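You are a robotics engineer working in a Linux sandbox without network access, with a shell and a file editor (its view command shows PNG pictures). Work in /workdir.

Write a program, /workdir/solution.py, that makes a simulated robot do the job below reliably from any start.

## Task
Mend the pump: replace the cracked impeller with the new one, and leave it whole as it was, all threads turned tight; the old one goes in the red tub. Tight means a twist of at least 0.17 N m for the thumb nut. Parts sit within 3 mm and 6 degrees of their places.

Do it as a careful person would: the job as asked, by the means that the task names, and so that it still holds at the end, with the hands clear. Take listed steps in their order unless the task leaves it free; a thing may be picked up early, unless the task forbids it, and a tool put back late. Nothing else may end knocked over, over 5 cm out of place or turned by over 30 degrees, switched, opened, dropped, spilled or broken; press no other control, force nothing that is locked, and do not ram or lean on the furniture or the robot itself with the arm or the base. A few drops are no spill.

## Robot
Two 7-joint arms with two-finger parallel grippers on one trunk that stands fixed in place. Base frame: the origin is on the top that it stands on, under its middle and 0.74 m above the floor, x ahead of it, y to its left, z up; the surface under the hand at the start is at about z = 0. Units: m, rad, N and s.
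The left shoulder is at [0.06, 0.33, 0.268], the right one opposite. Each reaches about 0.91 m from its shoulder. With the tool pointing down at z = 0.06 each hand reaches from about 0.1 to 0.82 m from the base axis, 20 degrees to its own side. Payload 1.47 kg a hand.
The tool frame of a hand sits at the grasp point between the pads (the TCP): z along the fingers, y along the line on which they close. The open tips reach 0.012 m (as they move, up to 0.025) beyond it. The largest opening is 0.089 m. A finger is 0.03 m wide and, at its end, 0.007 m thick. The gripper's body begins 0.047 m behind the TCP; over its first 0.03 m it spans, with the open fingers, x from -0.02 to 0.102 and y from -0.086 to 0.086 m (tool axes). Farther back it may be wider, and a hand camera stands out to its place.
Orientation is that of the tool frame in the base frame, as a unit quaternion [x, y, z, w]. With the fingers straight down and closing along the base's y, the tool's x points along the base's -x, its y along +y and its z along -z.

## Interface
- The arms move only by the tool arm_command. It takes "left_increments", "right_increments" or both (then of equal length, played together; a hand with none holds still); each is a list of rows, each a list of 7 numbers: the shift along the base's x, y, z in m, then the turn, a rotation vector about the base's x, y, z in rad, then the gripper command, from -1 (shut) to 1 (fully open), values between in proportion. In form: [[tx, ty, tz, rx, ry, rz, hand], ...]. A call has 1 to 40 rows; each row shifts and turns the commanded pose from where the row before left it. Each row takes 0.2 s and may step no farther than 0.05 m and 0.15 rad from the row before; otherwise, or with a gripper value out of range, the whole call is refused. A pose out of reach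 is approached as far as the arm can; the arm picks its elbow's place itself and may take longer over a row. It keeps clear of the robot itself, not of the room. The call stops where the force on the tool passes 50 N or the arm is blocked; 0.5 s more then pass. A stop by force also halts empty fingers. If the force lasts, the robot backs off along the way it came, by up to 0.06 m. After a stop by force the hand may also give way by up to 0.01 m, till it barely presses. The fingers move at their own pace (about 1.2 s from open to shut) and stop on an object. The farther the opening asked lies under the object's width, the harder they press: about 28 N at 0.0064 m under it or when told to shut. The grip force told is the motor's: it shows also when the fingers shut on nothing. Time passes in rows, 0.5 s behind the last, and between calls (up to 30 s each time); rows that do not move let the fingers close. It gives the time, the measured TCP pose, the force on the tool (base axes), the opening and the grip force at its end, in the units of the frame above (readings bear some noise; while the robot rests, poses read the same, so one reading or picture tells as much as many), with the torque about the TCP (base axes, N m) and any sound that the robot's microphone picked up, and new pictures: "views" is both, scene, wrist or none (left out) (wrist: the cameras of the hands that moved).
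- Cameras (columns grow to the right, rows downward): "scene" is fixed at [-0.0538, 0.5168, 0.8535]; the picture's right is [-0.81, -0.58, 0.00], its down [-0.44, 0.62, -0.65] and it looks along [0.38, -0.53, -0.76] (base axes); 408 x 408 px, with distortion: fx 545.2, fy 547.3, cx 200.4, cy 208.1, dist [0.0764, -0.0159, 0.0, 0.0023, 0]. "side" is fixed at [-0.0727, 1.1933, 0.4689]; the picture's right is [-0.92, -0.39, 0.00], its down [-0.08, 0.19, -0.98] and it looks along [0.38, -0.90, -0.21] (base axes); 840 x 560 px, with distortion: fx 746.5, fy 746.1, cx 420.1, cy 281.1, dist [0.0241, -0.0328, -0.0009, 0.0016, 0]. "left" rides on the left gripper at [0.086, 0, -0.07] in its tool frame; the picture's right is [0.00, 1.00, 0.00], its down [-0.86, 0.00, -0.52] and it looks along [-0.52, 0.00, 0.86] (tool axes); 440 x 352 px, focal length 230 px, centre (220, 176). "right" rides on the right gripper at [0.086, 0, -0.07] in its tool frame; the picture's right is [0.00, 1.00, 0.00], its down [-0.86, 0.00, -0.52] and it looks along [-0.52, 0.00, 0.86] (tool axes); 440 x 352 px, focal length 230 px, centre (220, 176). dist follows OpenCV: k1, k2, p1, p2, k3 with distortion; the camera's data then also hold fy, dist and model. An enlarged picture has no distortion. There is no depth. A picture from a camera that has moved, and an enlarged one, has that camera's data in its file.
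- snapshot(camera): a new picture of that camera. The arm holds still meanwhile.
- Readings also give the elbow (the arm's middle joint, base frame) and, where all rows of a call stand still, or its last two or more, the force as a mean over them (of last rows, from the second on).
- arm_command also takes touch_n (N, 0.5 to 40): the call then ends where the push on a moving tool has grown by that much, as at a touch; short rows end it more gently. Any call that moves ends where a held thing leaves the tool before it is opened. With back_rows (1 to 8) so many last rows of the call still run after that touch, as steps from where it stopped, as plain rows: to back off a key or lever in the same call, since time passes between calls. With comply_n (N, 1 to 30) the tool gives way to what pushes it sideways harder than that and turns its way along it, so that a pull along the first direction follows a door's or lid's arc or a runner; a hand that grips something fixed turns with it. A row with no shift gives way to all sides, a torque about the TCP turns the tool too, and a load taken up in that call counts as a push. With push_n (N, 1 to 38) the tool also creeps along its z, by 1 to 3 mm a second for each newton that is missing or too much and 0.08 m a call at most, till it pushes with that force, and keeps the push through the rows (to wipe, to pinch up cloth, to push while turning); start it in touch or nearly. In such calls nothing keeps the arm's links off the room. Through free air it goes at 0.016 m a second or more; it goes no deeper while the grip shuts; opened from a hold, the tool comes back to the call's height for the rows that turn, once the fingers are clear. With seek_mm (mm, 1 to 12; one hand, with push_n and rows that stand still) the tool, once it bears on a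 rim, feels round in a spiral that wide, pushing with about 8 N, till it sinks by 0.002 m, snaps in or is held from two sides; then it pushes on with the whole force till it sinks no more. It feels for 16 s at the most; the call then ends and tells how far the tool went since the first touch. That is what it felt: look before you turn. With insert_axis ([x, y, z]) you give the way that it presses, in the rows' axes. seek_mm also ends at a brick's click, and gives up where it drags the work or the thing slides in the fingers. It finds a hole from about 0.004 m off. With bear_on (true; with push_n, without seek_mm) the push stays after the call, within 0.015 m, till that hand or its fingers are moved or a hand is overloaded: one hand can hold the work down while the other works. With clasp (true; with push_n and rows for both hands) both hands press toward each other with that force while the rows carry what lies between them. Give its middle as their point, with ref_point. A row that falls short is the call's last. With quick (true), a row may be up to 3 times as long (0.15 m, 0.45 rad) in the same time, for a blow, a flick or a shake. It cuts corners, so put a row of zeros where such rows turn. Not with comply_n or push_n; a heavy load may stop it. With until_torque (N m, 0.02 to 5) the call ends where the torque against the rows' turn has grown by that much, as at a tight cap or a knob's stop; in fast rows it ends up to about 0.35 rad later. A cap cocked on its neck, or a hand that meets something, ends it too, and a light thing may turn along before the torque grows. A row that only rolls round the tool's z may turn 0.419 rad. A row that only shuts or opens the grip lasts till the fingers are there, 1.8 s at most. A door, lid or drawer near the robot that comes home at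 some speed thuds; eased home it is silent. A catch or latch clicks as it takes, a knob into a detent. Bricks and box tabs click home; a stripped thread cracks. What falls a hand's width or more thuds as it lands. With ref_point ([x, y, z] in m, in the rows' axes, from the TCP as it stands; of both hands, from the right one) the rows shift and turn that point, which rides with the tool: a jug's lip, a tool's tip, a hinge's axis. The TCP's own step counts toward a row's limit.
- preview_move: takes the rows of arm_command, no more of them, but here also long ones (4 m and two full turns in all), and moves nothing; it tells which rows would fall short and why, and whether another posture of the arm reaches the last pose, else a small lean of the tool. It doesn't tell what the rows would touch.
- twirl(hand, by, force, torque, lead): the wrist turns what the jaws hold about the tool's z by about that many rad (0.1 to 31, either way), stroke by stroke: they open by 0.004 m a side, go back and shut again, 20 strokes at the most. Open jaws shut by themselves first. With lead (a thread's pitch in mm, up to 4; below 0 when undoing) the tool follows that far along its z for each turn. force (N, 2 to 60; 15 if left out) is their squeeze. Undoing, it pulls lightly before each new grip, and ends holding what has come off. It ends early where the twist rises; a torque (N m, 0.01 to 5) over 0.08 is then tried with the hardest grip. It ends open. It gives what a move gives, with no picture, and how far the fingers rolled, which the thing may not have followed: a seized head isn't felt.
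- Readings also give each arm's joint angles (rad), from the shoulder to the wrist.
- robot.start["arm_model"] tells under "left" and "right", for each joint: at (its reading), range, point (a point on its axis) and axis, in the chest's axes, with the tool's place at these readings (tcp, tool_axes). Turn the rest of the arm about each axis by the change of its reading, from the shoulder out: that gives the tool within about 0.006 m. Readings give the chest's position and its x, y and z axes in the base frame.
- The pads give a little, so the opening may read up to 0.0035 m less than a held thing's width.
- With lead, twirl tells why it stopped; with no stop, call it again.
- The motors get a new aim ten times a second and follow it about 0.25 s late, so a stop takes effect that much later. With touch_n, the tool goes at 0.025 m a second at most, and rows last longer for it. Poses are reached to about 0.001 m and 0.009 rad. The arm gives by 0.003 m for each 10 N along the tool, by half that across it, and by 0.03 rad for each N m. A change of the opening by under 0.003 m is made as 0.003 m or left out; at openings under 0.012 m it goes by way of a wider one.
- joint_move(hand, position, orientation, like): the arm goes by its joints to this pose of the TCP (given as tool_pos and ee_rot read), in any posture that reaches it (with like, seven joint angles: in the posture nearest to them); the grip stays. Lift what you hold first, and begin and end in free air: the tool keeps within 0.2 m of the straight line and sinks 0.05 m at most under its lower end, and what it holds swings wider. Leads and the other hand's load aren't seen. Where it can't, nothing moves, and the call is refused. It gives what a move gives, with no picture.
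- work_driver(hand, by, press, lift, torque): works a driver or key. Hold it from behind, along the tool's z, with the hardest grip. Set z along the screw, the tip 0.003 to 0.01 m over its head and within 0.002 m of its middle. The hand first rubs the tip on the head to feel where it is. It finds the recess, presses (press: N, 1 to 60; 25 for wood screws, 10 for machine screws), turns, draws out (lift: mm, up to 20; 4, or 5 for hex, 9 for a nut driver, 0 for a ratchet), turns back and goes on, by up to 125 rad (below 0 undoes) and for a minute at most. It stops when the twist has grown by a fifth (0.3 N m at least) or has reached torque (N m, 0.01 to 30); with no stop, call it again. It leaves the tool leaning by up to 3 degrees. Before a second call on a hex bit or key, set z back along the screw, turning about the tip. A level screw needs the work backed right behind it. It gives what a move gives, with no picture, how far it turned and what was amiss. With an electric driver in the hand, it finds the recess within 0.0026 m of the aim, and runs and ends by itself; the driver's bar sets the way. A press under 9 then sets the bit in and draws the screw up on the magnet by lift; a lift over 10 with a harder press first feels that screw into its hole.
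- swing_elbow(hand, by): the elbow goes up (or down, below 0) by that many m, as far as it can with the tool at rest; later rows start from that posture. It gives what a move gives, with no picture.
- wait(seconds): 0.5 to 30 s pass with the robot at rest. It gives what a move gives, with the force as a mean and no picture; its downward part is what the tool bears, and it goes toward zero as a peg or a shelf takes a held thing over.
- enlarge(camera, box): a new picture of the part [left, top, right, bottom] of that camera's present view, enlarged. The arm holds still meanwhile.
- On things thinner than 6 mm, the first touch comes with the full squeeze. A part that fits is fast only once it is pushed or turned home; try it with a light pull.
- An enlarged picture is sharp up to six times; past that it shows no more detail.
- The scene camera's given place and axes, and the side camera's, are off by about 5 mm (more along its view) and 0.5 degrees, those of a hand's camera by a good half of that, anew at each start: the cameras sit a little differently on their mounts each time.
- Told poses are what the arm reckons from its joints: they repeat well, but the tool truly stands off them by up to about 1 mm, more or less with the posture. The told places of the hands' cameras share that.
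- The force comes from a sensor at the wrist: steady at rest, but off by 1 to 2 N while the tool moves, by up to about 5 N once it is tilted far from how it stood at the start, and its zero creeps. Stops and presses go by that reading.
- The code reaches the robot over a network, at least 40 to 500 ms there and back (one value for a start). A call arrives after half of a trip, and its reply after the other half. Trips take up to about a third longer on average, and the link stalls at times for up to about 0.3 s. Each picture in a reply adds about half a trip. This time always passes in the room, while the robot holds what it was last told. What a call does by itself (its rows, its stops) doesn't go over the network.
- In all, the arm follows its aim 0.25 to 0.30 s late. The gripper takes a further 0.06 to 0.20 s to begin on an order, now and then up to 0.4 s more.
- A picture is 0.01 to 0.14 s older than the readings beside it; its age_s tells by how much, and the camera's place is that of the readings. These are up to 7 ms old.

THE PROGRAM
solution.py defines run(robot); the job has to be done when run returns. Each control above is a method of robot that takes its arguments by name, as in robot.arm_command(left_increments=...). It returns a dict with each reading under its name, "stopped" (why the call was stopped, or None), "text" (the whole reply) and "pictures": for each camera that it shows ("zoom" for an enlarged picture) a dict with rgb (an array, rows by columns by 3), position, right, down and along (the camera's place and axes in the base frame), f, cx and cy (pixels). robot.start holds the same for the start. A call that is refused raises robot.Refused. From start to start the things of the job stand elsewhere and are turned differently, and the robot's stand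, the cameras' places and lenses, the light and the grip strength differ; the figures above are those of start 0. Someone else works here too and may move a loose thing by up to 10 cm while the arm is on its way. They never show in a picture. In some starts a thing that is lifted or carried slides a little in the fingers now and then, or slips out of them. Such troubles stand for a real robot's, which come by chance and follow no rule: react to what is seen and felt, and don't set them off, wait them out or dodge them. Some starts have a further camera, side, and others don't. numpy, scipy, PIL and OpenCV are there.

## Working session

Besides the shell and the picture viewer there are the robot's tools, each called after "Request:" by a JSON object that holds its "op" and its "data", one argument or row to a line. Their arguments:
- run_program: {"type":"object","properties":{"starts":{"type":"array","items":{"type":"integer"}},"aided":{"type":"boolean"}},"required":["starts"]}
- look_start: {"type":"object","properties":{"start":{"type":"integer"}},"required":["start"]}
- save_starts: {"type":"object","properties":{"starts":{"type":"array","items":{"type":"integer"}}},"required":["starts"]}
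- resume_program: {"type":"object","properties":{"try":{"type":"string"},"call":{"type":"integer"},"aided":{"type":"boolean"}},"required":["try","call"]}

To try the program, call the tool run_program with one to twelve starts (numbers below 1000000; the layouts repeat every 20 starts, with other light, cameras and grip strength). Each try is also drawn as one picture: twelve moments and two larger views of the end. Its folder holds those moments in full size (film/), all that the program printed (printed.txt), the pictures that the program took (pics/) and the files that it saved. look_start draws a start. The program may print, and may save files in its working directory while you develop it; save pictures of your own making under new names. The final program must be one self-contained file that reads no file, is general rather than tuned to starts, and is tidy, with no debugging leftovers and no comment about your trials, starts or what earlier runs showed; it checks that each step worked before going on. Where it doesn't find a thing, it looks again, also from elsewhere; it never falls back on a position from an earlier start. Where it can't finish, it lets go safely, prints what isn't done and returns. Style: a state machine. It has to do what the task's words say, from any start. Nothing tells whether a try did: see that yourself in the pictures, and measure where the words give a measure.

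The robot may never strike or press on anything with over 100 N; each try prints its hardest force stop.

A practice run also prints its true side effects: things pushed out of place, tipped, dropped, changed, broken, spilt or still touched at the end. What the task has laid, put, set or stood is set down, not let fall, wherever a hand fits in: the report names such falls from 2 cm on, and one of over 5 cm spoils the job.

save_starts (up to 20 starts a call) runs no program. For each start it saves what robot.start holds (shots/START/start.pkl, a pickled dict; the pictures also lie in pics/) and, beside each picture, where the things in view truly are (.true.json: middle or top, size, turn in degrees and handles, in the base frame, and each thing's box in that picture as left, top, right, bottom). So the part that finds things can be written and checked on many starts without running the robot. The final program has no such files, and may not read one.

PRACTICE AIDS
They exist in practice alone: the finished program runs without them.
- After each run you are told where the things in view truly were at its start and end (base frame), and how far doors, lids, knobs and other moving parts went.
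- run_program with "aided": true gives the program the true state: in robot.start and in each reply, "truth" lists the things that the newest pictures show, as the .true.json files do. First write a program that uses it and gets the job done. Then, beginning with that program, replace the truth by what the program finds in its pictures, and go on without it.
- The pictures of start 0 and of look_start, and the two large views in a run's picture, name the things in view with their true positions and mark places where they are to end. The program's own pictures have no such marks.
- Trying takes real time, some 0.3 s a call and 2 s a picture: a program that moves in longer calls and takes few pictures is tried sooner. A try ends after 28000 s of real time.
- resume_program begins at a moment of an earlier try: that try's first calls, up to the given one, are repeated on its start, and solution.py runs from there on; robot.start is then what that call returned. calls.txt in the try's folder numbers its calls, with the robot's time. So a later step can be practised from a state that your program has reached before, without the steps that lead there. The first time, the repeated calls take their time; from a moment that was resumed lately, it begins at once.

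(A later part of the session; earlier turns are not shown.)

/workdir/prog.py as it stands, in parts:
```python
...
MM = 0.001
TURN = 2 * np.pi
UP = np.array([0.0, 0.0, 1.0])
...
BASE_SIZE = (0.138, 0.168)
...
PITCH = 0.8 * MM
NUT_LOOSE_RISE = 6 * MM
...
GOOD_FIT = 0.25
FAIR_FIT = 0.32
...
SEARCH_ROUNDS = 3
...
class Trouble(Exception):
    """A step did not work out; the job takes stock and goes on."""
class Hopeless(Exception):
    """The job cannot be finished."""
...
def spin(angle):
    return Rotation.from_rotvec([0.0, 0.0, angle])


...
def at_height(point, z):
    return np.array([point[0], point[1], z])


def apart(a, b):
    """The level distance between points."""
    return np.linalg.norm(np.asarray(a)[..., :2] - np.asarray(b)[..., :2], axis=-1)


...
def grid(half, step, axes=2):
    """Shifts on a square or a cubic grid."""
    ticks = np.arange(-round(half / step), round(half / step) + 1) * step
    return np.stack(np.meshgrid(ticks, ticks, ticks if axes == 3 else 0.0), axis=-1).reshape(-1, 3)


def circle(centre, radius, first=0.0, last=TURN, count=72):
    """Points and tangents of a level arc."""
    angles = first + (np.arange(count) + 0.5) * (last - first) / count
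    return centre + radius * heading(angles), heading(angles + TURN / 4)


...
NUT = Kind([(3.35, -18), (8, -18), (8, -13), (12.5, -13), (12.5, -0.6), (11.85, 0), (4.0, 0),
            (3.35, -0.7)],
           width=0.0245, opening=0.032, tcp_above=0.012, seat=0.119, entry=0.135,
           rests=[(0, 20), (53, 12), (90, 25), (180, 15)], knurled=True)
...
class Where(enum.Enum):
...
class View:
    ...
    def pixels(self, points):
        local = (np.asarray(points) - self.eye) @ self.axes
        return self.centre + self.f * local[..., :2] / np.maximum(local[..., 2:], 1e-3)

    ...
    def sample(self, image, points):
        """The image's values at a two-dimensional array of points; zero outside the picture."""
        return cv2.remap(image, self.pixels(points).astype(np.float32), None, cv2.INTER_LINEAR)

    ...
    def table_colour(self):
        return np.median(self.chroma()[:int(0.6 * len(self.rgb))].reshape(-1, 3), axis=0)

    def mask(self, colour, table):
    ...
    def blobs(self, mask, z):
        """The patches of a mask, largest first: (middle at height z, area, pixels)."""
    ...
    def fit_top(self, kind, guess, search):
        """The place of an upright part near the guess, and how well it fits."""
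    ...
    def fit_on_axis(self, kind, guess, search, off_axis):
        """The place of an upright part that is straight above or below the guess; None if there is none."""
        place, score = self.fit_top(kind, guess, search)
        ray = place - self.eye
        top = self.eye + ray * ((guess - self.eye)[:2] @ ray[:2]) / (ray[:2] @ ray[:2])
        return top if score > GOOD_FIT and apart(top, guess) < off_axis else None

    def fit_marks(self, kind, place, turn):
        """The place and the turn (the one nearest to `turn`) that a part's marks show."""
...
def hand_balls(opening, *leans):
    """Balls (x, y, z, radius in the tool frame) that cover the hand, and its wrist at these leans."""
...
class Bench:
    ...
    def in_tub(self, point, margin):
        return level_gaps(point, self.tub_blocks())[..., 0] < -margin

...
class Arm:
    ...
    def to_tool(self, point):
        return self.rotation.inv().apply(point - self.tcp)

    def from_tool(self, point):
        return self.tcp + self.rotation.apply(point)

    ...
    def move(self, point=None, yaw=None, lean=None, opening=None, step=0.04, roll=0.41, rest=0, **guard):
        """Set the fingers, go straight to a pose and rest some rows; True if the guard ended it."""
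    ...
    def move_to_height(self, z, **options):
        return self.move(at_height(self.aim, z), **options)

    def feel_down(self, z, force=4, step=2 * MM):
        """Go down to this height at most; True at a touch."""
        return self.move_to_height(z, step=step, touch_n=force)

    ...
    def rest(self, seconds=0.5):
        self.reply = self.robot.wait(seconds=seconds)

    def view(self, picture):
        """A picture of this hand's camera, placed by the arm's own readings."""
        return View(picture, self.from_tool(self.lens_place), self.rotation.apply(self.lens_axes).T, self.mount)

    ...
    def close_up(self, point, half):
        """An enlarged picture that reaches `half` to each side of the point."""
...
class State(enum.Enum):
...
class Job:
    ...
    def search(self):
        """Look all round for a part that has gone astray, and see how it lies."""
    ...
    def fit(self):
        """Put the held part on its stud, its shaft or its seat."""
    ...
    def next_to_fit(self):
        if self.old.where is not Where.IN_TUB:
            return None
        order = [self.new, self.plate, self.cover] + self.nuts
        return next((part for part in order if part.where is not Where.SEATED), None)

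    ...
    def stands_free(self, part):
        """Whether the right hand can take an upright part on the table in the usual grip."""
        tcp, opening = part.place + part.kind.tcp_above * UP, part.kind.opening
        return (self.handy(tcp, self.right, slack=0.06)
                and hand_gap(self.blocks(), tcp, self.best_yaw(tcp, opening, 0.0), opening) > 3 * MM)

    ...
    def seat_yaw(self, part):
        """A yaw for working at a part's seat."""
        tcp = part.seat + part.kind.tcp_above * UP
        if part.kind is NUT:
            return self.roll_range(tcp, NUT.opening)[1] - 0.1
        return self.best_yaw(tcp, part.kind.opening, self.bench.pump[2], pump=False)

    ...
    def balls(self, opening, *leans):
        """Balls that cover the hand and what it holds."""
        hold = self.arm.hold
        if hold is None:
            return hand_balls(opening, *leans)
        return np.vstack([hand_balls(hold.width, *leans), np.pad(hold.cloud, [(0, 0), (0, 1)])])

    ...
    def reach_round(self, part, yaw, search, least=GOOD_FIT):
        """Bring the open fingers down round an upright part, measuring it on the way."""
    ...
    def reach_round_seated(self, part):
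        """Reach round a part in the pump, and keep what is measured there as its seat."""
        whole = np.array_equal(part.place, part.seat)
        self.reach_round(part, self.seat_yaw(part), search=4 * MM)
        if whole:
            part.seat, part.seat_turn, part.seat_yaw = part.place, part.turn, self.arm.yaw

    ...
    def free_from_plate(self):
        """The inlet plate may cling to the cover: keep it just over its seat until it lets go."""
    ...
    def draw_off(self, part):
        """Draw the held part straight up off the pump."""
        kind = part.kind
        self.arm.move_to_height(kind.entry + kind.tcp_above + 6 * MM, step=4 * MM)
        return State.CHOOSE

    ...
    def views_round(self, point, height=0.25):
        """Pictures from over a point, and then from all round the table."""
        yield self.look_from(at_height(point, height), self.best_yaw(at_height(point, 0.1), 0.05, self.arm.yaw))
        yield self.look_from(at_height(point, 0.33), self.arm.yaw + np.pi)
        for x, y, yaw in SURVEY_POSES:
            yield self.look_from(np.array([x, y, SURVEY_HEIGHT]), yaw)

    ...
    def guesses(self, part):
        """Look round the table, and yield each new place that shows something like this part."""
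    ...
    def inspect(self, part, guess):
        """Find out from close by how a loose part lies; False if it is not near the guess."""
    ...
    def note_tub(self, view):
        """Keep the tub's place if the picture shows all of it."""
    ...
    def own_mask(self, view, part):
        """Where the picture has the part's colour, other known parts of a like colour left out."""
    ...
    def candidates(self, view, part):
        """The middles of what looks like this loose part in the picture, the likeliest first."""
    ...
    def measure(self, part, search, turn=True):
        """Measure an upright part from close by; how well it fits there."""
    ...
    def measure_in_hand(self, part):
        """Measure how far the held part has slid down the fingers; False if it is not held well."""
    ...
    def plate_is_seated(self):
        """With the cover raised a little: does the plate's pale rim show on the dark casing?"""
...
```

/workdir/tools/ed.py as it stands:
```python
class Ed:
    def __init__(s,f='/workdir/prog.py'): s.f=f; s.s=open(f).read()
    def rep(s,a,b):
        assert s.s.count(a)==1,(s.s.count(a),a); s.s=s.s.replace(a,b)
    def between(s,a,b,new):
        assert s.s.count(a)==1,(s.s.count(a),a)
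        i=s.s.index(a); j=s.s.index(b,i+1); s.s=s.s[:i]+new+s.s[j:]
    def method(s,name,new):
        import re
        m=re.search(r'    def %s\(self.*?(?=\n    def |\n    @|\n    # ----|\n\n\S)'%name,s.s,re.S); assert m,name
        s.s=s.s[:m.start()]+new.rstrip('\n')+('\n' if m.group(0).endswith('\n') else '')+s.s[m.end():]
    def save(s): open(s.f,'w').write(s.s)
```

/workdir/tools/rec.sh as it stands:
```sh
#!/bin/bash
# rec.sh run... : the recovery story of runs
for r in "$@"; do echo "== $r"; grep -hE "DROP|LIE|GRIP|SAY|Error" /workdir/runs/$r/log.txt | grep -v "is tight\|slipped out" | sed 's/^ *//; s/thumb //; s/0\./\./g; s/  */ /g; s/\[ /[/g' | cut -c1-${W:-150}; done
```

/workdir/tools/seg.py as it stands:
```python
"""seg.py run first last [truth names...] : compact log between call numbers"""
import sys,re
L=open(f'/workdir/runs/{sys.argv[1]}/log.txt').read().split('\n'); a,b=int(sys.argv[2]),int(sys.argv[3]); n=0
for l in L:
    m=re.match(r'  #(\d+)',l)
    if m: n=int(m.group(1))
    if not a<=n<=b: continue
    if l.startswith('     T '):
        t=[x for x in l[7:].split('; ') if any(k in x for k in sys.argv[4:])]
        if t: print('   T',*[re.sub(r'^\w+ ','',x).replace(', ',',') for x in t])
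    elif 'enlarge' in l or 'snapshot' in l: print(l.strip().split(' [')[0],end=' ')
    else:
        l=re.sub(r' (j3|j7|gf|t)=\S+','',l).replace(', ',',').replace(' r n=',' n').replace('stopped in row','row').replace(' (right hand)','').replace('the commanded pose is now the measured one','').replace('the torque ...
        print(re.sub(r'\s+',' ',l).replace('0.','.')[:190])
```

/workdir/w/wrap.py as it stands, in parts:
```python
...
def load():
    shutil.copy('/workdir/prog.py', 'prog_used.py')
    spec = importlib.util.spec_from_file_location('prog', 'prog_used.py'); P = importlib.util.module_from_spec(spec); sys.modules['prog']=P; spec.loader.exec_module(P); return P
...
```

```bash
cd /workdir && cat > /tmp/e.py <<'EOF'
import sys; sys.path.insert(0,'/workdir/tools')
from ed import Ed
e=Ed()
e.between("# Colour classes","class Trouble",'''# Colour classes: ranges of log(red / green), log(blue / green) and log(green), relative to the table.
COLOURS = {
    'table': ((-0.14, 0.14), (-0.22, 0.09), (-0.9, 4.0)),
    'pale': ((-0.13, 0.06), (0.06, 0.32), (-0.9, 4.0)),
    'brass': ((-0.08, 0.45), (-4.0, -0.45), (-2.2, 4.0)),
    'brown': ((0.13, 0.55), (-1.20, -0.12), (-2.6, -0.5)),
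    'red': ((0.70, 4.0), (-0.60, 0.40), (-2.2, 4.0)),
    'blue': ((-4.0, -0.20), (0.35, 4.0), (-2.2, 4.0)),
}


''')
e.between("    def mask(self, colour, table):","    def blobs(",'''    def mask(self, colour, table):
        def within(name):
            least, most = np.transpose(COLOURS[name])
            return ((least < chroma) & (chroma < most)).all(axis=2)

        chroma = self.chroma() - table
        if colour == 'pale':
            bare = within('table').astype(np.float32)
            weight = cv2.blur(bare, (91, 91)) + 0.02
            for channel in (0, 1):
                chroma[..., channel] -= cv2.blur(chroma[..., channel] * bare, (91, 91)) / weight
        return within(colour).astype(np.uint8)

''')
e.save()
EOF
python3 /tmp/e.py; cat > /tmp/t.py <<'EOF'
import sys,glob,re,pickle; sys.path[:0]=['/workdir','/workdir/tools']
import numpy as np, prog as P, vw, ld
np.set_printoptions(precision=2,suppress=True,linewidth=200)
areas=[];false=[];cov=[];base=[];cas=[]
for run in sorted(glob.glob('runs/03[5-9]_*')+glob.glob('runs/04*')):
    r=run[5:]
    ns=sorted(n for n in (int(re.search(r'view_(\d+)',f).group(1)) for f in glob.glob(run+'/view_*.pkl')))
    m=re.search(r'MOUNT (\[.*?\]) \[(.*?)\]',open(run+'/log.txt').read()) if ns else None
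    if not m: continue
    pump=np.array(m.group(2).split(),float); table=vw.view(r,ns[0]).table_colour(); k=0
    for n in ns:
        d=pickle.load(open(f'{run}/view_{n}.pkl','rb'))
        if d['f']>240: continue
        k+=1
        if k>25: break
        v=vw.view(r,n); ch=(v.chroma()-table).astype(np.float32); blue=v.mask('blue',table).astype(np.float32)
        things=[np.array(u['centre']) for u in d['truth'] if u['name'] in('thumb nut','cracked impeller')]
        bl=v.blobs(v.mask('brown',table),0.014)
        for u in d['truth']:
            c=np.array(u['centre'])
            if u['name']=='cracked impeller' and c[2]<0.03 and P.apart(d['tcp'],c)<0.06 and d['tcp'][2]>0.15 and d['tcp'][2]<0.3:
                areas.append(max([a for mm,a,_ in bl if P.apart(mm,c)<0.02],default=0)*1e4)
            if u['name']=='pump cover' and u['tilt']==0 and c[2]<0.03 and P.apart(d['tcp'],c)<0.1:
                pts=P.circle(P.at_height(c,0.006),0.025)[0][None]; s=v.sample(ch,pts)[0][v.sample(blue,pts)[0]>0.9]
                if len(s)>20: cov.append([*np.percentile(s[:,2],[10,50]),*np.median(s[:,:2],0)])
        if P.apart(d['tcp'],pump)<0.15:
            pts=(P.at_height(pump,0.008)+P.spin(pump[2]).apply(P.grid(0.45,0.03)*[*P.BASE_SIZE,0]))[None]; pts=pts[:,P.apart(pts[0],pump)>0.07]
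            s=v.sample(ch,pts)[0][v.sample(blue,pts)[0]>0.9]
            if len(s)>20: base.append([*np.percentile(s[:,2],[50,75]),*np.median(s[:,:2],0)])
        false+=[(round(a*1e4,1),r,n,mm[:2].round(2).tolist()) for mm,a,px in bl if a>3.3e-4 and a<5e-3 and -0.05<mm[0]<0.66 and abs(mm[1])<0.55 and P.apart(mm,pump)>0.17 and all(P.apart(mm,t)>0.04 for t in things) and P.apart(mm,v.eye)<0.5]
print('areas',np.percentile(areas,[0,5,50,100]),len(areas)); print('false',len(false),false[::max(1,len(false)//6)])
for n,a in (('cover',cov),('base',base)): print(n,len(a)); print(np.percentile(a,[2,50,98],axis=0))
EOF
python3 /tmp/t.py | sed 's/np.float64//g'
```

```text
areas [11.68 12.47 14.16 14.68] 37
false 58 [((3.9), '035_start11', 509, [0.58, -0.12]), ((4.6), '036_start0', 156, [0.45, -0.05]), ((13.2), '036_start7', 456, [0.31, -0.22]), ((44.7), '039_start23', 454, [0.3, -0.25]), ((3.6), '042_start4', 639, [0.41, -0.02]), ((3.4), '042_start8', 485, [0.54, -0.08]), ((6.6), '044_start8', 253, [0.63, 0.23])]
cover 28
[[-1.65 -1.1  -0.67  0.6 ]
 [-1.13 -0.84 -0.61  0.66]
 [-0.82 -0.65 -0.48  0.73]]
base 85
[[-0.9  -0.75 -0.4   0.53]
 [-0.67 -0.59 -0.36  0.61]
 [-0.47 -0.34 -0.29  0.68]]
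```

```bash
cd /workdir && cat > /tmp/e.py <<'EOF'
import sys; sys.path.insert(0,'/workdir/tools')
from ed import Ed
e=Ed()
e.rep("    'blue': ((-4.0, -0.20), (0.35, 4.0), (-2.2, 4.0)),\n","    'blue': ((-4.0, -0.20), (0.35, 4.0), (-2.2, 4.0)),\n    'deep blue': ((-4.0, -0.47), (0.40, 4.0), (-2.2, 4.0)),\n")
e.method('own_mask','''    def own_mask(self, view, part):
        """Where the picture has the part's colour, other known things of a like colour left out."""
        mask = view.mask(part.colour, self.table)
        others = [other.place + other.kind.cloud * [1.2, 1.2, 1] for other in self.parts
                  if other is not part and other.where in (Where.SEATED, Where.ASIDE) and other.place is not None
                  and {other.colour, part.colour} in ({part.colour}, {'brass', 'brown'})]
        if part is self.cover:
            others.append(base_points(*self.bench.pump, share=1.05))
        for points in others:
            cv2.fillConvexPoly(mask, cv2.convexHull(view.pixels(points).astype(np.int32)), 0)
        return mask | view.mask('deep blue', self.table) if part is self.cover else mask
''')
e.rep('''def find_pump(view, table):''','''def base_points(x, y, turn, share):
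    """Points all over this share of the length and width of the pump's blue base."""
    return np.array([x, y, 8 * MM]) + spin(turn).apply(grid(0.5, 0.05) * share * [*BASE_SIZE, 0])


def find_pump(view, table):''')
e.rep("    base = grid(0.45, 0.05) * [*BASE_SIZE, 0]\n","")
e.rep("np.array([at_height(middle, 8 * MM) + spin(turn).apply(base) for turn in turns])","np.array([base_points(*middle[:2], turn, share=0.9) for turn in turns])")
e.between("    def fit_on_axis(","    def fit_marks(",'''    def fit_on_axis(self, kind, guess, search, off_axis, sinkings=(0.0,)):
        """The place of an upright part that is straight above or below the guess; None if there is none."""
        place, score = max((self.fit_top(kind, guess - sunk * UP, search) for sunk in sinkings),
                           key=lambda fit: fit[1])
        ray = place - self.eye
        top = self.eye + ray * ((guess - self.eye)[:2] @ ray[:2]) / (ray[:2] @ ray[:2])
        return top if score > GOOD_FIT and apart(top, guess) < off_axis else None

''')
e.method('measure_in_hand','''    def measure_in_hand(self, part):
        """Measure how far the held part has slid down the fingers; False if it is not held well."""
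        arm, hold, kind = self.arm, self.arm.hold, part.kind
        usual = arm.from_tool(at_height(hold.place, kind.tcp_above))
        view = arm.close_up(usual - 6 * MM * UP, kind.width / 2 + 0.015)
        top = view.fit_on_axis(kind, usual, 5 * MM, 1.5 * MM, np.arange(0, 21, 4) * MM)
        if top is None:
            return False
        hold.place[2] = arm.to_tool(top)[2]
        return -3 * MM < hold.place[2] - kind.tcp_above < 7 * MM
''')
e.method('free_from_plate','''    def free_from_plate(self):
        """The inlet plate may cling to the cover: keep it just over its seat until it lets go."""
        arm, cover = self.arm, self.cover
        z, gripped = arm.aim[2], arm.hold.place[2]
        for _ in range(40):
            for rise in (4.5 * MM, 14 * MM):
                arm.move_to_height(z + rise, step=5 * MM)
                if not self.plate_is_seated():
                    break
            else:
                return
            if not self.measure_in_hand(cover) or arm.hold.place[2] > gripped + 1.5 * MM:
                break
            arm.feel_down(z + 4.5 * MM)
            arm.rest(20)
        arm.feel_down(z - 1 * MM)
        arm.hold, cover.where = None, Where.SEATED
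        raise Trouble('the cover has not come free of the inlet plate')
''')
e.method('draw_off','''    def draw_off(self, part):
        """Draw the held part straight up off the pump."""
        kind = part.kind
        self.arm.move_to_height(kind.entry + kind.tcp_above + 6 * MM, step=4 * MM)
        self.measure_in_hand(part)
        return State.CHOOSE
''')
e.method('reach_round_seated','''    def reach_round_seated(self, part):
        """Reach round a part in the pump, and keep what is measured there as its seat."""
        whole = np.array_equal(part.place, part.seat) and part.lie is None
        part.where = Where.ASTRAY
        self.reach_round(part, self.seat_yaw(part), search=4 * MM)
        part.where = Where.SEATED
        if whole:
            part.seat, part.seat_turn, part.seat_yaw = part.place, part.turn, self.arm.yaw
''')
e.save()
EOF
python3 /tmp/e.py; grep -n "def blocks" -A10 prog.py | tail -12
```

```text
--
1352:    def blocks(self, pump=True):
1353-        """What is in the hand's way, with or without the pump."""
1354-        bench, shown = self.bench, (Where.ASIDE, Where.SEATED) if pump else (Where.ASIDE,)
1355-        blocks = bench.tall_blocks() + bench.tub_blocks() + bench.spoilt_spots
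1356-        for part in self.parts:
1357-            if part.where in shown and part.place is not None:
1358-                blocks += part.blocks()
1359-        return blocks + (bench.pump_blocks() if pump else [])
1360-
1361-    def handy(self, points, arm, slack=0.0):
1362-        """Whether this arm's hand moves freely over each of the points."""
```

```bash
cd /workdir && cat > /tmp/e.py <<'EOF'
import sys; sys.path.insert(0,'/workdir/tools')
from ed import Ed
e=Ed()
e.method('reach_round_seated','''    def reach_round_seated(self, part):
        """Reach round a part in the pump; what is measured there the first time is kept as its seat."""
        self.reach_round(part, self.seat_yaw(part), search=4 * MM)
        if not part.seat_measured:
            for owner in [part, self.new] if part is self.old else [part]:
                owner.seat, owner.seat_turn, owner.seat_yaw = part.place, part.turn, self.arm.yaw
                owner.seat_measured = True
''')
e.rep("""        if part is self.old:
            self.new.seat, self.new.seat_turn, self.new.seat_yaw = part.seat, part.turn, part.seat_yaw
""","")
e.rep("""        self.misses = []      # rotations""","""        self.seat_measured = False
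        self.misses = []      # rotations""")
e.rep("""        if self.measure(part, search) < least:
""","""        if self.measure(part, search) < least:
            part.where = Where.ASTRAY
""")
e.rep("""        if self.measure(part, 3 * MM, turn=False) < GOOD_FIT:
            raise Trouble(f'the {part.name} is not between the fingers')
""","""        if self.measure(part, 3 * MM, turn=False) < GOOD_FIT:
            part.where = Where.ASTRAY
            raise Trouble(f'the {part.name} is not between the fingers')
""")
e.method('search','''    def search(self):
        """Look all round for a part that has gone astray, and see how it lies."""
        part, kind = self.part, self.part.kind
        if not any(self.inspect(part, guess) for _ in range(SEARCH_ROUNDS) for guess in self.guesses(part)):
            raise Hopeless(f'the {part.name} was not found')
        if part is self.old and self.bench.in_tub(part.place + part.lie.apply(kind.cloud), 0.0).all():
            part.where = Where.IN_TUB
            return State.CHOOSE
        if part.lie.apply(UP)[2] < 0.985 or len(part.misses) > 1:
            return State.RETRIEVE
        rise = np.clip(part.place[2] - part.seat[2], 0.0, NUT_LOOSE_RISE if kind is NUT else 0.0)
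        if np.linalg.norm(part.place - part.seat - rise * UP) < 3.5 * MM:
            part.where, part.place = Where.SEATED, part.seat + rise * UP
            return State.UNSCREW if kind is NUT else State.LIFT_OUT
        if abs(part.place[2] - kind.height) > 3 * MM or not self.stands_free(part):
            return State.RETRIEVE
        part.where, part.place = Where.ASIDE, at_height(part.place, kind.height)
        if part is self.old or part is self.next_to_fit():
            return State.PICK_UP
        part.lie = None
        return State.CHOOSE
''')
e.rep("""        turned = 0.0
        while turned < 12 * TURN:
            arm.move(yaw=least, opening=NUT.opening)""","""        rise = nut.place[2] - nut.seat[2]
        for _ in range(int(12 * TURN / (most - least))):
            arm.move(yaw=least, opening=NUT.opening)""")
e.rep("""            turned += most - least
            rise = min(PITCH * turned / TURN, NUT_LOOSE_RISE)
            nut.place = nut.seat + rise * UP
            if turned > 5.5 * TURN:""","""            rise = min(rise + PITCH * (most - least) / TURN, NUT_LOOSE_RISE)
            nut.place = nut.seat + rise * UP
            if rise > 5.5 * PITCH:""")
e.rep("""        balls = self.balls(max(arm.opening, opening or 0.0), arm.aim[4], lean)
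""","""        balls = self.balls(max(arm.opening, opening or 0.0), arm.aim[4], lean, slack=SLIDE)
""")
e.method('balls','''    def balls(self, opening, *leans, slack=0.0):
        """Balls that cover the hand and, with this slack, what it holds."""
        hold = self.arm.hold
        if hold is None:
            return hand_balls(opening, *leans)
        load = np.pad(hold.cloud, [(0, 0), (0, 1)], constant_values=slack)
        return np.vstack([hand_balls(hold.width, *leans), load])
''')
e.rep("HOVER = 0.04\n","SLIDE = 0.005            # more clearance for a load, which may slide in the fingers\nHOVER = 0.04\n")
e.rep("""            for guess in self.candidates(view, part)[:4]:
""","""            for guess in self.candidates(view, part)[:4] + [part.seat + part.kind.middle] * (count == 1):
""")
e.rep("""        for view in self.views_round(part.place):
            self.note_tub(view)
            for guess""","""        for count, view in enumerate(self.views_round(part.place)):
            self.note_tub(view)
            for guess""")
e.rep('''"""Look round the table, and yield each new place that shows something like this part."""''','''"""Look round the table, and yield each new place that shows something like this part, and its seat."""''')
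e.save()
EOF
python3 /tmp/e.py; python3 -c "import prog"; grep -n "seat + part.kind.middle" -B6 -A5 prog.py | head -30
```

```text
1715-
1716-    def guesses(self, part):
1717-        """Look round the table, and yield each new place that shows something like this part, and its seat."""
1718-        tried = []
1719-        for count, view in enumerate(self.views_round(part.place)):
1720-            self.note_tub(view)
1721:            for guess in self.candidates(view, part)[:4] + [part.seat + part.kind.middle] * (count == 1):
1722-                if all(np.linalg.norm(guess - other) > 0.02 for other in tried):
1723-                    tried.append(guess)
1724-                    yield guess
1725-
1726-    def views_of(self, point, half):
```

```bash
cd /workdir && cat > /tmp/e.py <<'EOF'
import sys; sys.path.insert(0,'/workdir/tools')
from ed import Ed
e=Ed()
e.rep("""        if score > FAIR_FIT:
            part.place, part.lie = place, lie
        return score > FAIR_FIT
""","""        twins = [other.place for other in self.parts
                 if other is not part and other.kind is kind and other.where is not Where.ASTRAY]
        if score < FAIR_FIT or any(np.linalg.norm(place - twin) < 8 * MM for twin in twins):
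            return False
        part.place, part.lie = place, lie
        return True
""")
e.rep('''"""Look round the table, and yield each new place that shows something like this part, and its seat."""''','''"""Look round the table; yield each new place that shows something like the part, and its seat."""''')
e.save()
EOF
python3 /tmp/e.py; python3 -c "import prog"
```

```text
(no output)
```

Request:
{"op": "run_program", "data": {
  "starts": [7,10],
  "aided": true
}}

```text
start 7: the program ran to its end; ended at 1302 s after 837 calls; force stops 0; side effects: none; picture: runs/045_start7/film.png
truly, at the start (base frame, m): new impeller middle [0.159, 0.051, 0.018], turned 48.0 degrees; inlet plate middle [0.274, 0.15, 0.097], turned -90.0 degrees; pump cover middle [0.287, 0.15, 0.116], turned -90.0 degrees; thumb nut middle [0.326, 0.15, 0.11], turned -90.0 degrees; thumb nut middle [0.248, 0.195, 0.11], turned -90.0 degrees; thumb nut middle [0.248, 0.105, 0.11], turned -90.0 degrees; cracked impeller middle [0.274, 0.15, 0.088], turned -90.0 degrees; red tub top [0.307, -0.221, 0.004], turned -74.0 degrees; leaflet middle [0.556, 0.05, 0.133], turned -78.0 degrees; red tub middle [0.307, -0.221, 0.018], turned -74.0 degrees
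truly, at the end (base frame, m): new impeller middle [0.274, 0.15, 0.088], turned 90.0 degrees; inlet plate middle [0.274, 0.15, 0.097], turned -89.0 degrees; pump cover middle [0.286, 0.15, 0.116], turned -90.0 degrees; thumb nut middle [0.326, 0.15, 0.11], turned 17.0 degrees; thumb nut middle [0.248, 0.195, 0.11], turned 42.0 degrees; thumb nut middle [0.248, 0.105, 0.11], turned 53.0 degrees; cracked impeller middle [0.311, -0.222, 0.022], turned -113.0 degrees; red tub top [0.307, -0.221, 0.004], turned -74.0 degrees; red tub middle [0.307, -0.221, 0.018], turned -74.0 degrees

start 10: the program ran to its end; ended at 1862 s after 1271 calls; force stops 0; side effects: none; picture: runs/045_start10/film.png
truly, at the start (base frame, m): new impeller middle [0.311, -0.038, 0.018], turned -35.0 degrees; inlet plate middle [0.224, 0.1, 0.097], turned -90.0 degrees; pump cover middle [0.237, 0.1, 0.116], turned -90.0 degrees; thumb nut middle [0.276, 0.1, 0.11], turned -90.0 degrees; thumb nut middle [0.198, 0.145, 0.11], turned -90.0 degrees; thumb nut middle [0.198, 0.055, 0.11], turned -90.0 degrees; red tub top [0.316, -0.265, 0.004], turned -120.0 degrees; leaflet middle [0.492, 0.127, 0.133], turned -82.0 degrees; red tub middle [0.316, -0.265, 0.018], turned -120.0 degrees
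truly, at the end (base frame, m): new impeller middle [0.224, 0.1, 0.088], turned 1.0 degrees; inlet plate middle [0.224, 0.101, 0.097], turned -88.0 degrees; pump cover middle [0.237, 0.101, 0.116], turned -90.0 degrees; thumb nut middle [0.276, 0.1, 0.11], turned 25.0 degrees; thumb nut middle [0.198, 0.145, 0.11], turned 135.0 degrees; thumb nut middle [0.198, 0.055, 0.11], turned 12.0 degrees; cracked impeller middle [0.318, -0.265, 0.022], turned -112.0 degrees; red tub top [0.316, -0.265, 0.004], turned -120.0 degrees; red tub middle [0.316, -0.265, 0.018], turned -120.0 degrees
329:PICK_UP: the inlet plate is not seen where it should be / 555x2:RETRIEVE: a finger met something at the thumb nut 1
```

```bash
cd /workdir; W=160 tools/rec.sh 045_start7 045_start10; grep -h "slipped" runs/045_start*/log.txt | cut -c1-80; python3 tools/seg.py 045_start10 318 330 plate | cut -c1-170 | head -14
```

```text
== 045_start7
SAY The pump is mended and the cracked impeller is in the tub.
== 045_start10
SAY PICK_UP: the inlet plate is not seen where it should be
LIE PLATE #350 n=3 mid=[.393 -.172 .011] vote=[-3. 2. -4.] tilt=0 s=.60 truth inlet plate err=[-.4 .2 -1.6] tilt=0 4s
LIE NUT #510 n=3 mid=[.227 -.039 .009] vote=[1. -. -.] tilt=2 s=.43 truth nut err=[.8 .8 -.3] tilt=0 4s
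LIE NUT #550 n=3 mid=[.231 -.017 .011] vote=[2. -1. -.] tilt=95 s=.40 truth nut err=[.4 .3 -.6] tilt=90 4s
GRIP right #554 cost=1.22 yaw=-3.04 lean=15>55 w=25-25 tcp=[.23 -.017 .03 ]
SAY RETRIEVE: a finger met something at the nut 1
LIE NUT #578 n=3 mid=[.232 -.017 .012] vote=[2. -1. -.] tilt=90 s=.43 truth nut err=[.7 .2 -.5] tilt=90 4s
GRIP right #582 cost=1.28 yaw=.15 lean=-12>-40 w=25-25 tcp=[.228 -.017 .031]
SAY RETRIEVE: a finger met something at the nut 1
LIE NUT #605 n=3 mid=[.232 -.017 .011] vote=[4. -. -.] tilt=88 s=.38 truth nut err=[.7 .1 -.8] tilt=90 3s
GRIP right #608 cost=1.58 yaw=-4.57 lean=0>-5 w=18-18 tcp=[.232 -.017 .029]
LIE NUT #645 n=3 mid=[.22 -.058 .011] vote=[3. . .] tilt=89 s=.39 truth nut err=[.7 .4 -1.2] tilt=90 3s
GRIP right #649 cost=.49 yaw=-3.02 lean=-25>55 w=25-25 tcp=[.23 -.056 .031]
LIE NUT #677 n=3 mid=[.162 -.063 .008] vote=[1. -. -2.] tilt=177 s=.37 3s
GRIP right #681 cost=2.25 yaw=-3.62 lean=-12>65 w=25-25 tcp=[.166 -.065 .029]
LIE NUT #736 n=3 mid=[.503 -.174 .011] vote=[1. 1. -.] tilt=90 s=.41 truth nut err=[1. .4 -.6] tilt=90 4s
GRIP right #739 cost=.97 yaw=-4.79 lean=0>-35 w=25-25 tcp=[.503 -.173 .03 ]
LIE NUT #778 n=3 mid=[.519 -.2 .012] vote=[3. -1. .] tilt=54 s=.51 truth nut err=[.6 .4 -.4] tilt=53 4s
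GRIP right #782 cost=.07 yaw=-3.66 lean=-12>40 w=25-25 tcp=[.525 -.203 .032]
LIE NUT #820 n=3 mid=[.539 -.21 .009] vote=[1. -1. 4.] tilt=3 s=.42 truth nut err=[-.1 .2 -.4] tilt=0 4s
SAY The pump is mended and the cracked impeller is in the tub.
SAY FIT: the thumb nut 1 has slipped out of the hand
SAY FIT: the thumb nut 1 has slipped out of the hand
SAY RETRIEVE: the thumb nut 1 has slipped out of the hand
#318 enlarge    T plate [0.359,-0.119,0.013] y-90 t0
 fit IMPELLER [.2245 .0996 .106 ] d=[ . -.3] s=.69
 gauge new impeller -.16
 #319 n1 d=[.0,.0,4.0],.00 p=[.2234,.0994,.1556] yaw=.612 F=[.1,-.3,-.4] Tz=-.01 o=.0297 
STATE PICK_UP inlet plate #319
 #321 n3 d=[.0,.0,93.8],.00 p=[.2241,.0991,.2494] yaw=.611 F=[.0,.0,-.2] Tz=-.01 o=.0297 
 #322 n8 d=[135.9,-219.2,.0],-.79 p=[.3599,-.1201,.2497] yaw=-.170 F=[.1,-.2,-.1] Tz=.0 o=.0886 
#324 snapshot    T plate [0.359,-0.119,0.013] y-90 t0
 #326 n3 d=[-3.3,1.2,.0],-.21 p=[.3562,-.1183,.2494] yaw=-.382 F=[-.1,-.3,-.1] Tz=-.01 o=.0455 
 #327 n5 d=[.0,.0,-172.0],.00 p=[.3565,-.1179,.0776] yaw=-.380 F=[-.1,-.3,-.2] Tz=-.01 o=.0455 
#329 enlarge    T plate [0.393,-0.172,0.013] y-88 t0
 fit PLATE [ .3485 -.1288 .025 ] d=[ -7.9 -1.3] s=.04
SAY PICK_UP: the inlet plate is not seen where it should be
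STATE RECOVER inlet plate #329
```

```bash
cd /workdir && ls && wc -l prog.py && cat solution.py && ls runs | tail -20 && cat w/wrap.py
```

```text
__pycache__
dev.py
pics
prog.py
runs
shots
solution.py
start0
tools
w
1885 prog.py
import sys; sys.path.insert(0,'/workdir/w')
import wrap
def run(robot): wrap.run(robot)
036_start9
037_start23
038_start23
039_start23
040_start1
040_start4
040_start8
041_start23
042_start1
042_start4
042_start8
043_start23
044_start0
044_start1
044_start4
044_start6
044_start7
044_start8
045_start10
045_start7
"""Development harness: runs prog.py with a log of every call, state and fit."""
import sys, importlib.util, shutil, traceback, pickle, time
import numpy as np
np.set_printoptions(linewidth=200, suppress=True, precision=4)
CAP = 3500
def load():
    shutil.copy('/workdir/prog.py', 'prog_used.py')
    spec = importlib.util.spec_from_file_location('prog', 'prog_used.py'); P = importlib.util.module_from_spec(spec); sys.modules['prog']=P; spec.loader.exec_module(P); return P
class Spy:
    def __init__(s, robot, log): s._r = robot; s._log = log; s.start = robot.start; s.Refused = robot.Refused; s.n = 0; s.truth = []; s.clock = 0
    def __getattr__(s, name):
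        def call(**kw):
            if s.n >= CAP: raise RuntimeError('call cap')
            r = getattr(s._r, name)(**kw); s.n += 1
            if 'truth' in r and r.get('pictures'):
                s.truth = [t for t in r['truth'] if 'centre' in t]
            if name == 'wait' and kw['seconds'] < 1: pass
            elif name == 'preview_move':
                if 'every row' not in r['text']: s._log(f"  #{s.n} preview {r['text'][:150]}")
            elif 'right_tool_pos' in r:
                s.clock = r['clock']; h = 'left' if 'left_increments' in kw or kw.get('hand') == 'left' else 'right'
                rows = kw.get(h + '_increments', [])
                known = ('clock', 'left_', 'right_', 'chest', 'left joints allow', 'right joints allow')
                extra = ' | '.join(l for l in r['text'].split('\n') if not l.startswith(known))
                extra = extra.replace("the commanded pose now lies on the row's line, as far along as the tool got", '').replace('the force on the tool changed by as much as was asked', 'touch')
                d = np.sum(rows, 0)[:6] if rows else np.zeros(6)
                from scipy.spatial.transform import Rotation as R
                y = R.from_quat(r[h + '_ee_rot']).apply([0, 1, 0])
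                s._log(f"  #{s.n} {h[0]} t={r['clock']:.0f} n={len(rows)} d={np.round(d[:3]*1e3,1).tolist()},{d[5]:.2f} p={r[h+'_tool_pos']} yaw={np.arctan2(-y[0],y[1]):.3f} F={r[h+'_force']} Tz={r[h+'_wrist_torque'][2]} o={r[h+'_opening']} gf={r[h+'_gripper_force']} j3={r[h+'_joint angles'][2]} j7={r[h+'_joint angles'][6]} {extra}")
            else:
                s._log(f"  #{s.n} {name} {kw.get('box','')}")
                if s.truth: s._log('     T ' + '; '.join(f"{t['name']} {t['centre']} y{t['yaw']:.0f} t{t['tilt']}" for t in s.truth if t['name'] != 'leaflet'))
            return r
        return call
def pickler(P, spy):
    named = {n: getattr(P, n) for n in ('NUT', 'COVER', 'PLATE', 'IMPELLER')}; named['robot'] = spy
    class Pk(pickle.Pickler):
        def persistent_id(s, o): return next((n for n, v in named.items() if o is v), None)
    class Un(pickle.Unpickler):
        def persistent_load(s, n): return named[n]
    return Pk, Un
def run(robot, patch=None, resume=None):
    P = load(); f = open('log.txt', 'w', buffering=1)
    def log(*a): print(*a, file=f)
    spy = Spy(robot, log); said = []
    def say(*a):
        log('SAY', *a); t = ' '.join(map(str, a))
        if 'is tight' not in t and 'is mended' not in t and 'slipped out' not in t: said.append(f'{spy.n}:{t[:90]}')
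    P.print = say
    def trace(cls, name, show):
        fn = getattr(cls, name, None)
        if fn is None: return
        def w(self, *a, **k):
            r = fn(self, *a, **k); show(self, a, r); return r
        setattr(cls, name, w)
    kn = lambda k: next(n for n in ('NUT', 'COVER', 'PLATE', 'IMPELLER') if getattr(P, n) is k)
    trace(P.View, 'fit_top', lambda s, a, r: log(f'     fit {kn(a[0])} {r[0]} d={np.round((r[0]-a[1])[:2]*1e3,1)} s={r[1]:.2f}'))
    trace(P.View, 'fit_marks', lambda s, a, r: log(f'     marks {kn(a[0])} d={np.round((r[0]-a[1])[:2]*1e3,1)} turn={r[1]:.3f} was={a[2]:.3f} s={r[2]:.2f}'))
    trace(P.Job, 'measure_in_hand', lambda s, a, r: log(f'     inhand {a[0].name} {np.round(s.arm.hold.place*1e3,2)} {r}'))
    trace(P.Job, 'plate_is_seated', lambda s, a, r: log(f'     plate_is_seated {r}'))
    trace(P.Job, 'measure_pump', lambda s, a, r: log('     MOUNT', s.arm.mount.tolist(), s.bench.pump))
    for st in P.State:
        fn = getattr(P.Job, st.name.lower(), None)
        if fn and st.name != 'CHOOSE':
            def w(self, fn=fn, st=st):
                log(f'STATE {st.name} {self.part.name if self.part else ""} #{spy.n} t={spy.clock:.0f}'); return fn(self)
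            setattr(P.Job, st.name.lower(), w)
    Pk, Un = pickler(P, spy); choose = P.Job.choose
    def ch(self):
        with open(f'job_{spy.n}.pkl', 'wb') as g: Pk(g).dump(self)
        return choose(self)
    P.Job.choose = ch
    trace(P.Job, 'gauge', lambda s, a, r: log(f'     gauge {a[0].name} {None if r is None else round(r*1e3,2)}'))
    trace(P.Job, 'nut_rises', lambda s, a, r: log(f'     rises {np.round(r*1e3,2)}'))
    trace(P.Job, 'twist', lambda s, a, r: log(f'     twist {a[0].name} {a[1]} -> {r:.2f}'))
    fit_lie = P.fit_lie
    def fl(views, kind, middle):
        t0 = time.time(); place, lie, score = fit_lie(views, kind, middle)
        mid = place + lie.apply([0, 0, -kind.height / 2]); tilt = np.degrees(np.arccos(lie.apply([0, 0, 1.])[2]))
        near = min(spy.truth, key=lambda t: np.linalg.norm(np.array(t['centre']) - mid), default=None)
        tr = '' if near is None else f"truth {near['name']} err={np.round((mid - near['centre'])*1e3,1)} tilt={near['tilt']}"
        log(f'     LIE {kn(kind)} #{spy.n} n={len(views)} mid={mid.round(3)} vote={np.round((middle-place-lie.apply(kind.middle))*1e3)} tilt={tilt:.0f} s={score:.2f} {tr} {time.time()-t0:.0f}s')
        with open(f'lie_{spy.n}.pkl', 'wb') as g: pickle.dump(dict(kind=kn(kind), middle=middle, views=shots[-len(views):], place=place, lie=lie.as_quat(), score=score, near=near), g)
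        return place, lie, score
    P.fit_lie = fl
    trace(P.Job, 'come_to_grip', lambda s, a, r: log(f'     GRIP {s.arm.side} #{spy.n} ' + ('None' if r is None else f'cost={r.cost:.2f} yaw={s.arm.aim[3]:.2f} lean={np.degrees(r.lean):.0f}>{np.degrees(r.set_lean):.0f} w={r.widths[0]*1e3:.0f}-{r.widths[1]*1e3:.0f} tcp={r.tcp.round(3)}')))
    shots = []
    view = P.Arm.view
    def vw(self, picture):
        v = view(self, picture)
        if picture is not self.lens:
            shots.append(spy.n)
            with open(f'view_{spy.n}.pkl', 'wb') as g: pickle.dump(dict(rgb=picture['rgb'], f=picture['f'], cx=picture['cx'], cy=picture['cy'], eye=v.told_eye, axes=v.told_axes, mount=self.mount, truth=spy.truth, tcp=self.tcp, rot=self.rotation.as_quat()), g)
        return v
    P.Arm.view = vw
    if patch: patch(P, spy, log)
    try:
        if resume:
            job = Un(open(f'/workdir/runs/{resume[0]}/job_{resume[1]}.pkl', 'rb')).load(); spy.n = resume[1]; job.troubles = 0
            job.run(P.State.CHOOSE)
        else: P.run(spy)
    except Exception: log(traceback.format_exc()); said.append(traceback.format_exc()[-400:])
    seen = {}
    for t in said: seen.setdefault(t.split(':', 1)[-1], []).append(t.split(':')[0])
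    print(' / '.join(f'{v[0]}{"x%d" % len(v) if len(v) > 1 else ""}:{k}' for k, v in seen.items() if 'Not done' not in k)[-160:])


def drops(chance, per_part=2, kinds=None, seed=None):
    """Harness only: open the fingers somewhere on a carry, to practise the recovery."""
    def patch(P, spy, log):
        rng = np.random.default_rng(seed); P.TROUBLES_ALLOWED = 70
        play = P.Arm.play; st = dict(hold=None, left=None, count={})
        def pl(self, rows, guard):
            h = self.hold
            if h is not st['hold']:
                st['hold'], st['left'] = h, None
                if h and not h.makeshift and st['count'].get(h.part.name, 0) < per_part and rng.random() < chance and (kinds is None or any(k in h.part.name for k in kinds)):
                    st['left'] = rng.uniform(0.0, 0.16)
            if h and st['left'] is not None and not guard and rows:
                run = np.cumsum(np.linalg.norm(np.array(rows)[:, :2], axis=1) * (self.aim[2] > 0.12))
                if run[-1] > st['left']:
                    k = int(np.searchsorted(run, st['left'])); st['left'] = None
                    st['count'][h.part.name] = st['count'].get(h.part.name, 0) + 1
                    rows = rows + [[0.0] * 6] * 6; wide = 2 * min(h.width + 0.012, .089) / .089 - 1
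                    allrows = [[*map(float, r), wide if k <= i < k + 3 else -1.0] for i, r in enumerate(rows)]
                    log(f'     DROP {h.part.name} #{spy.n} at {(self.aim[:3] + np.array(rows)[:k+1, :3].sum(axis=0)).round(3)}')
                    for first in range(0, len(allrows), 40):
                        self.reply = self.robot.arm_command(**{f'{self.side}_increments': allrows[first:first + 40]})
                        if self.reply['stopped']: return self.reply['stopped']
                    return None
                st['left'] -= run[-1]
            return play(self, rows, guard)
        P.Arm.play = pl
    return patch
```

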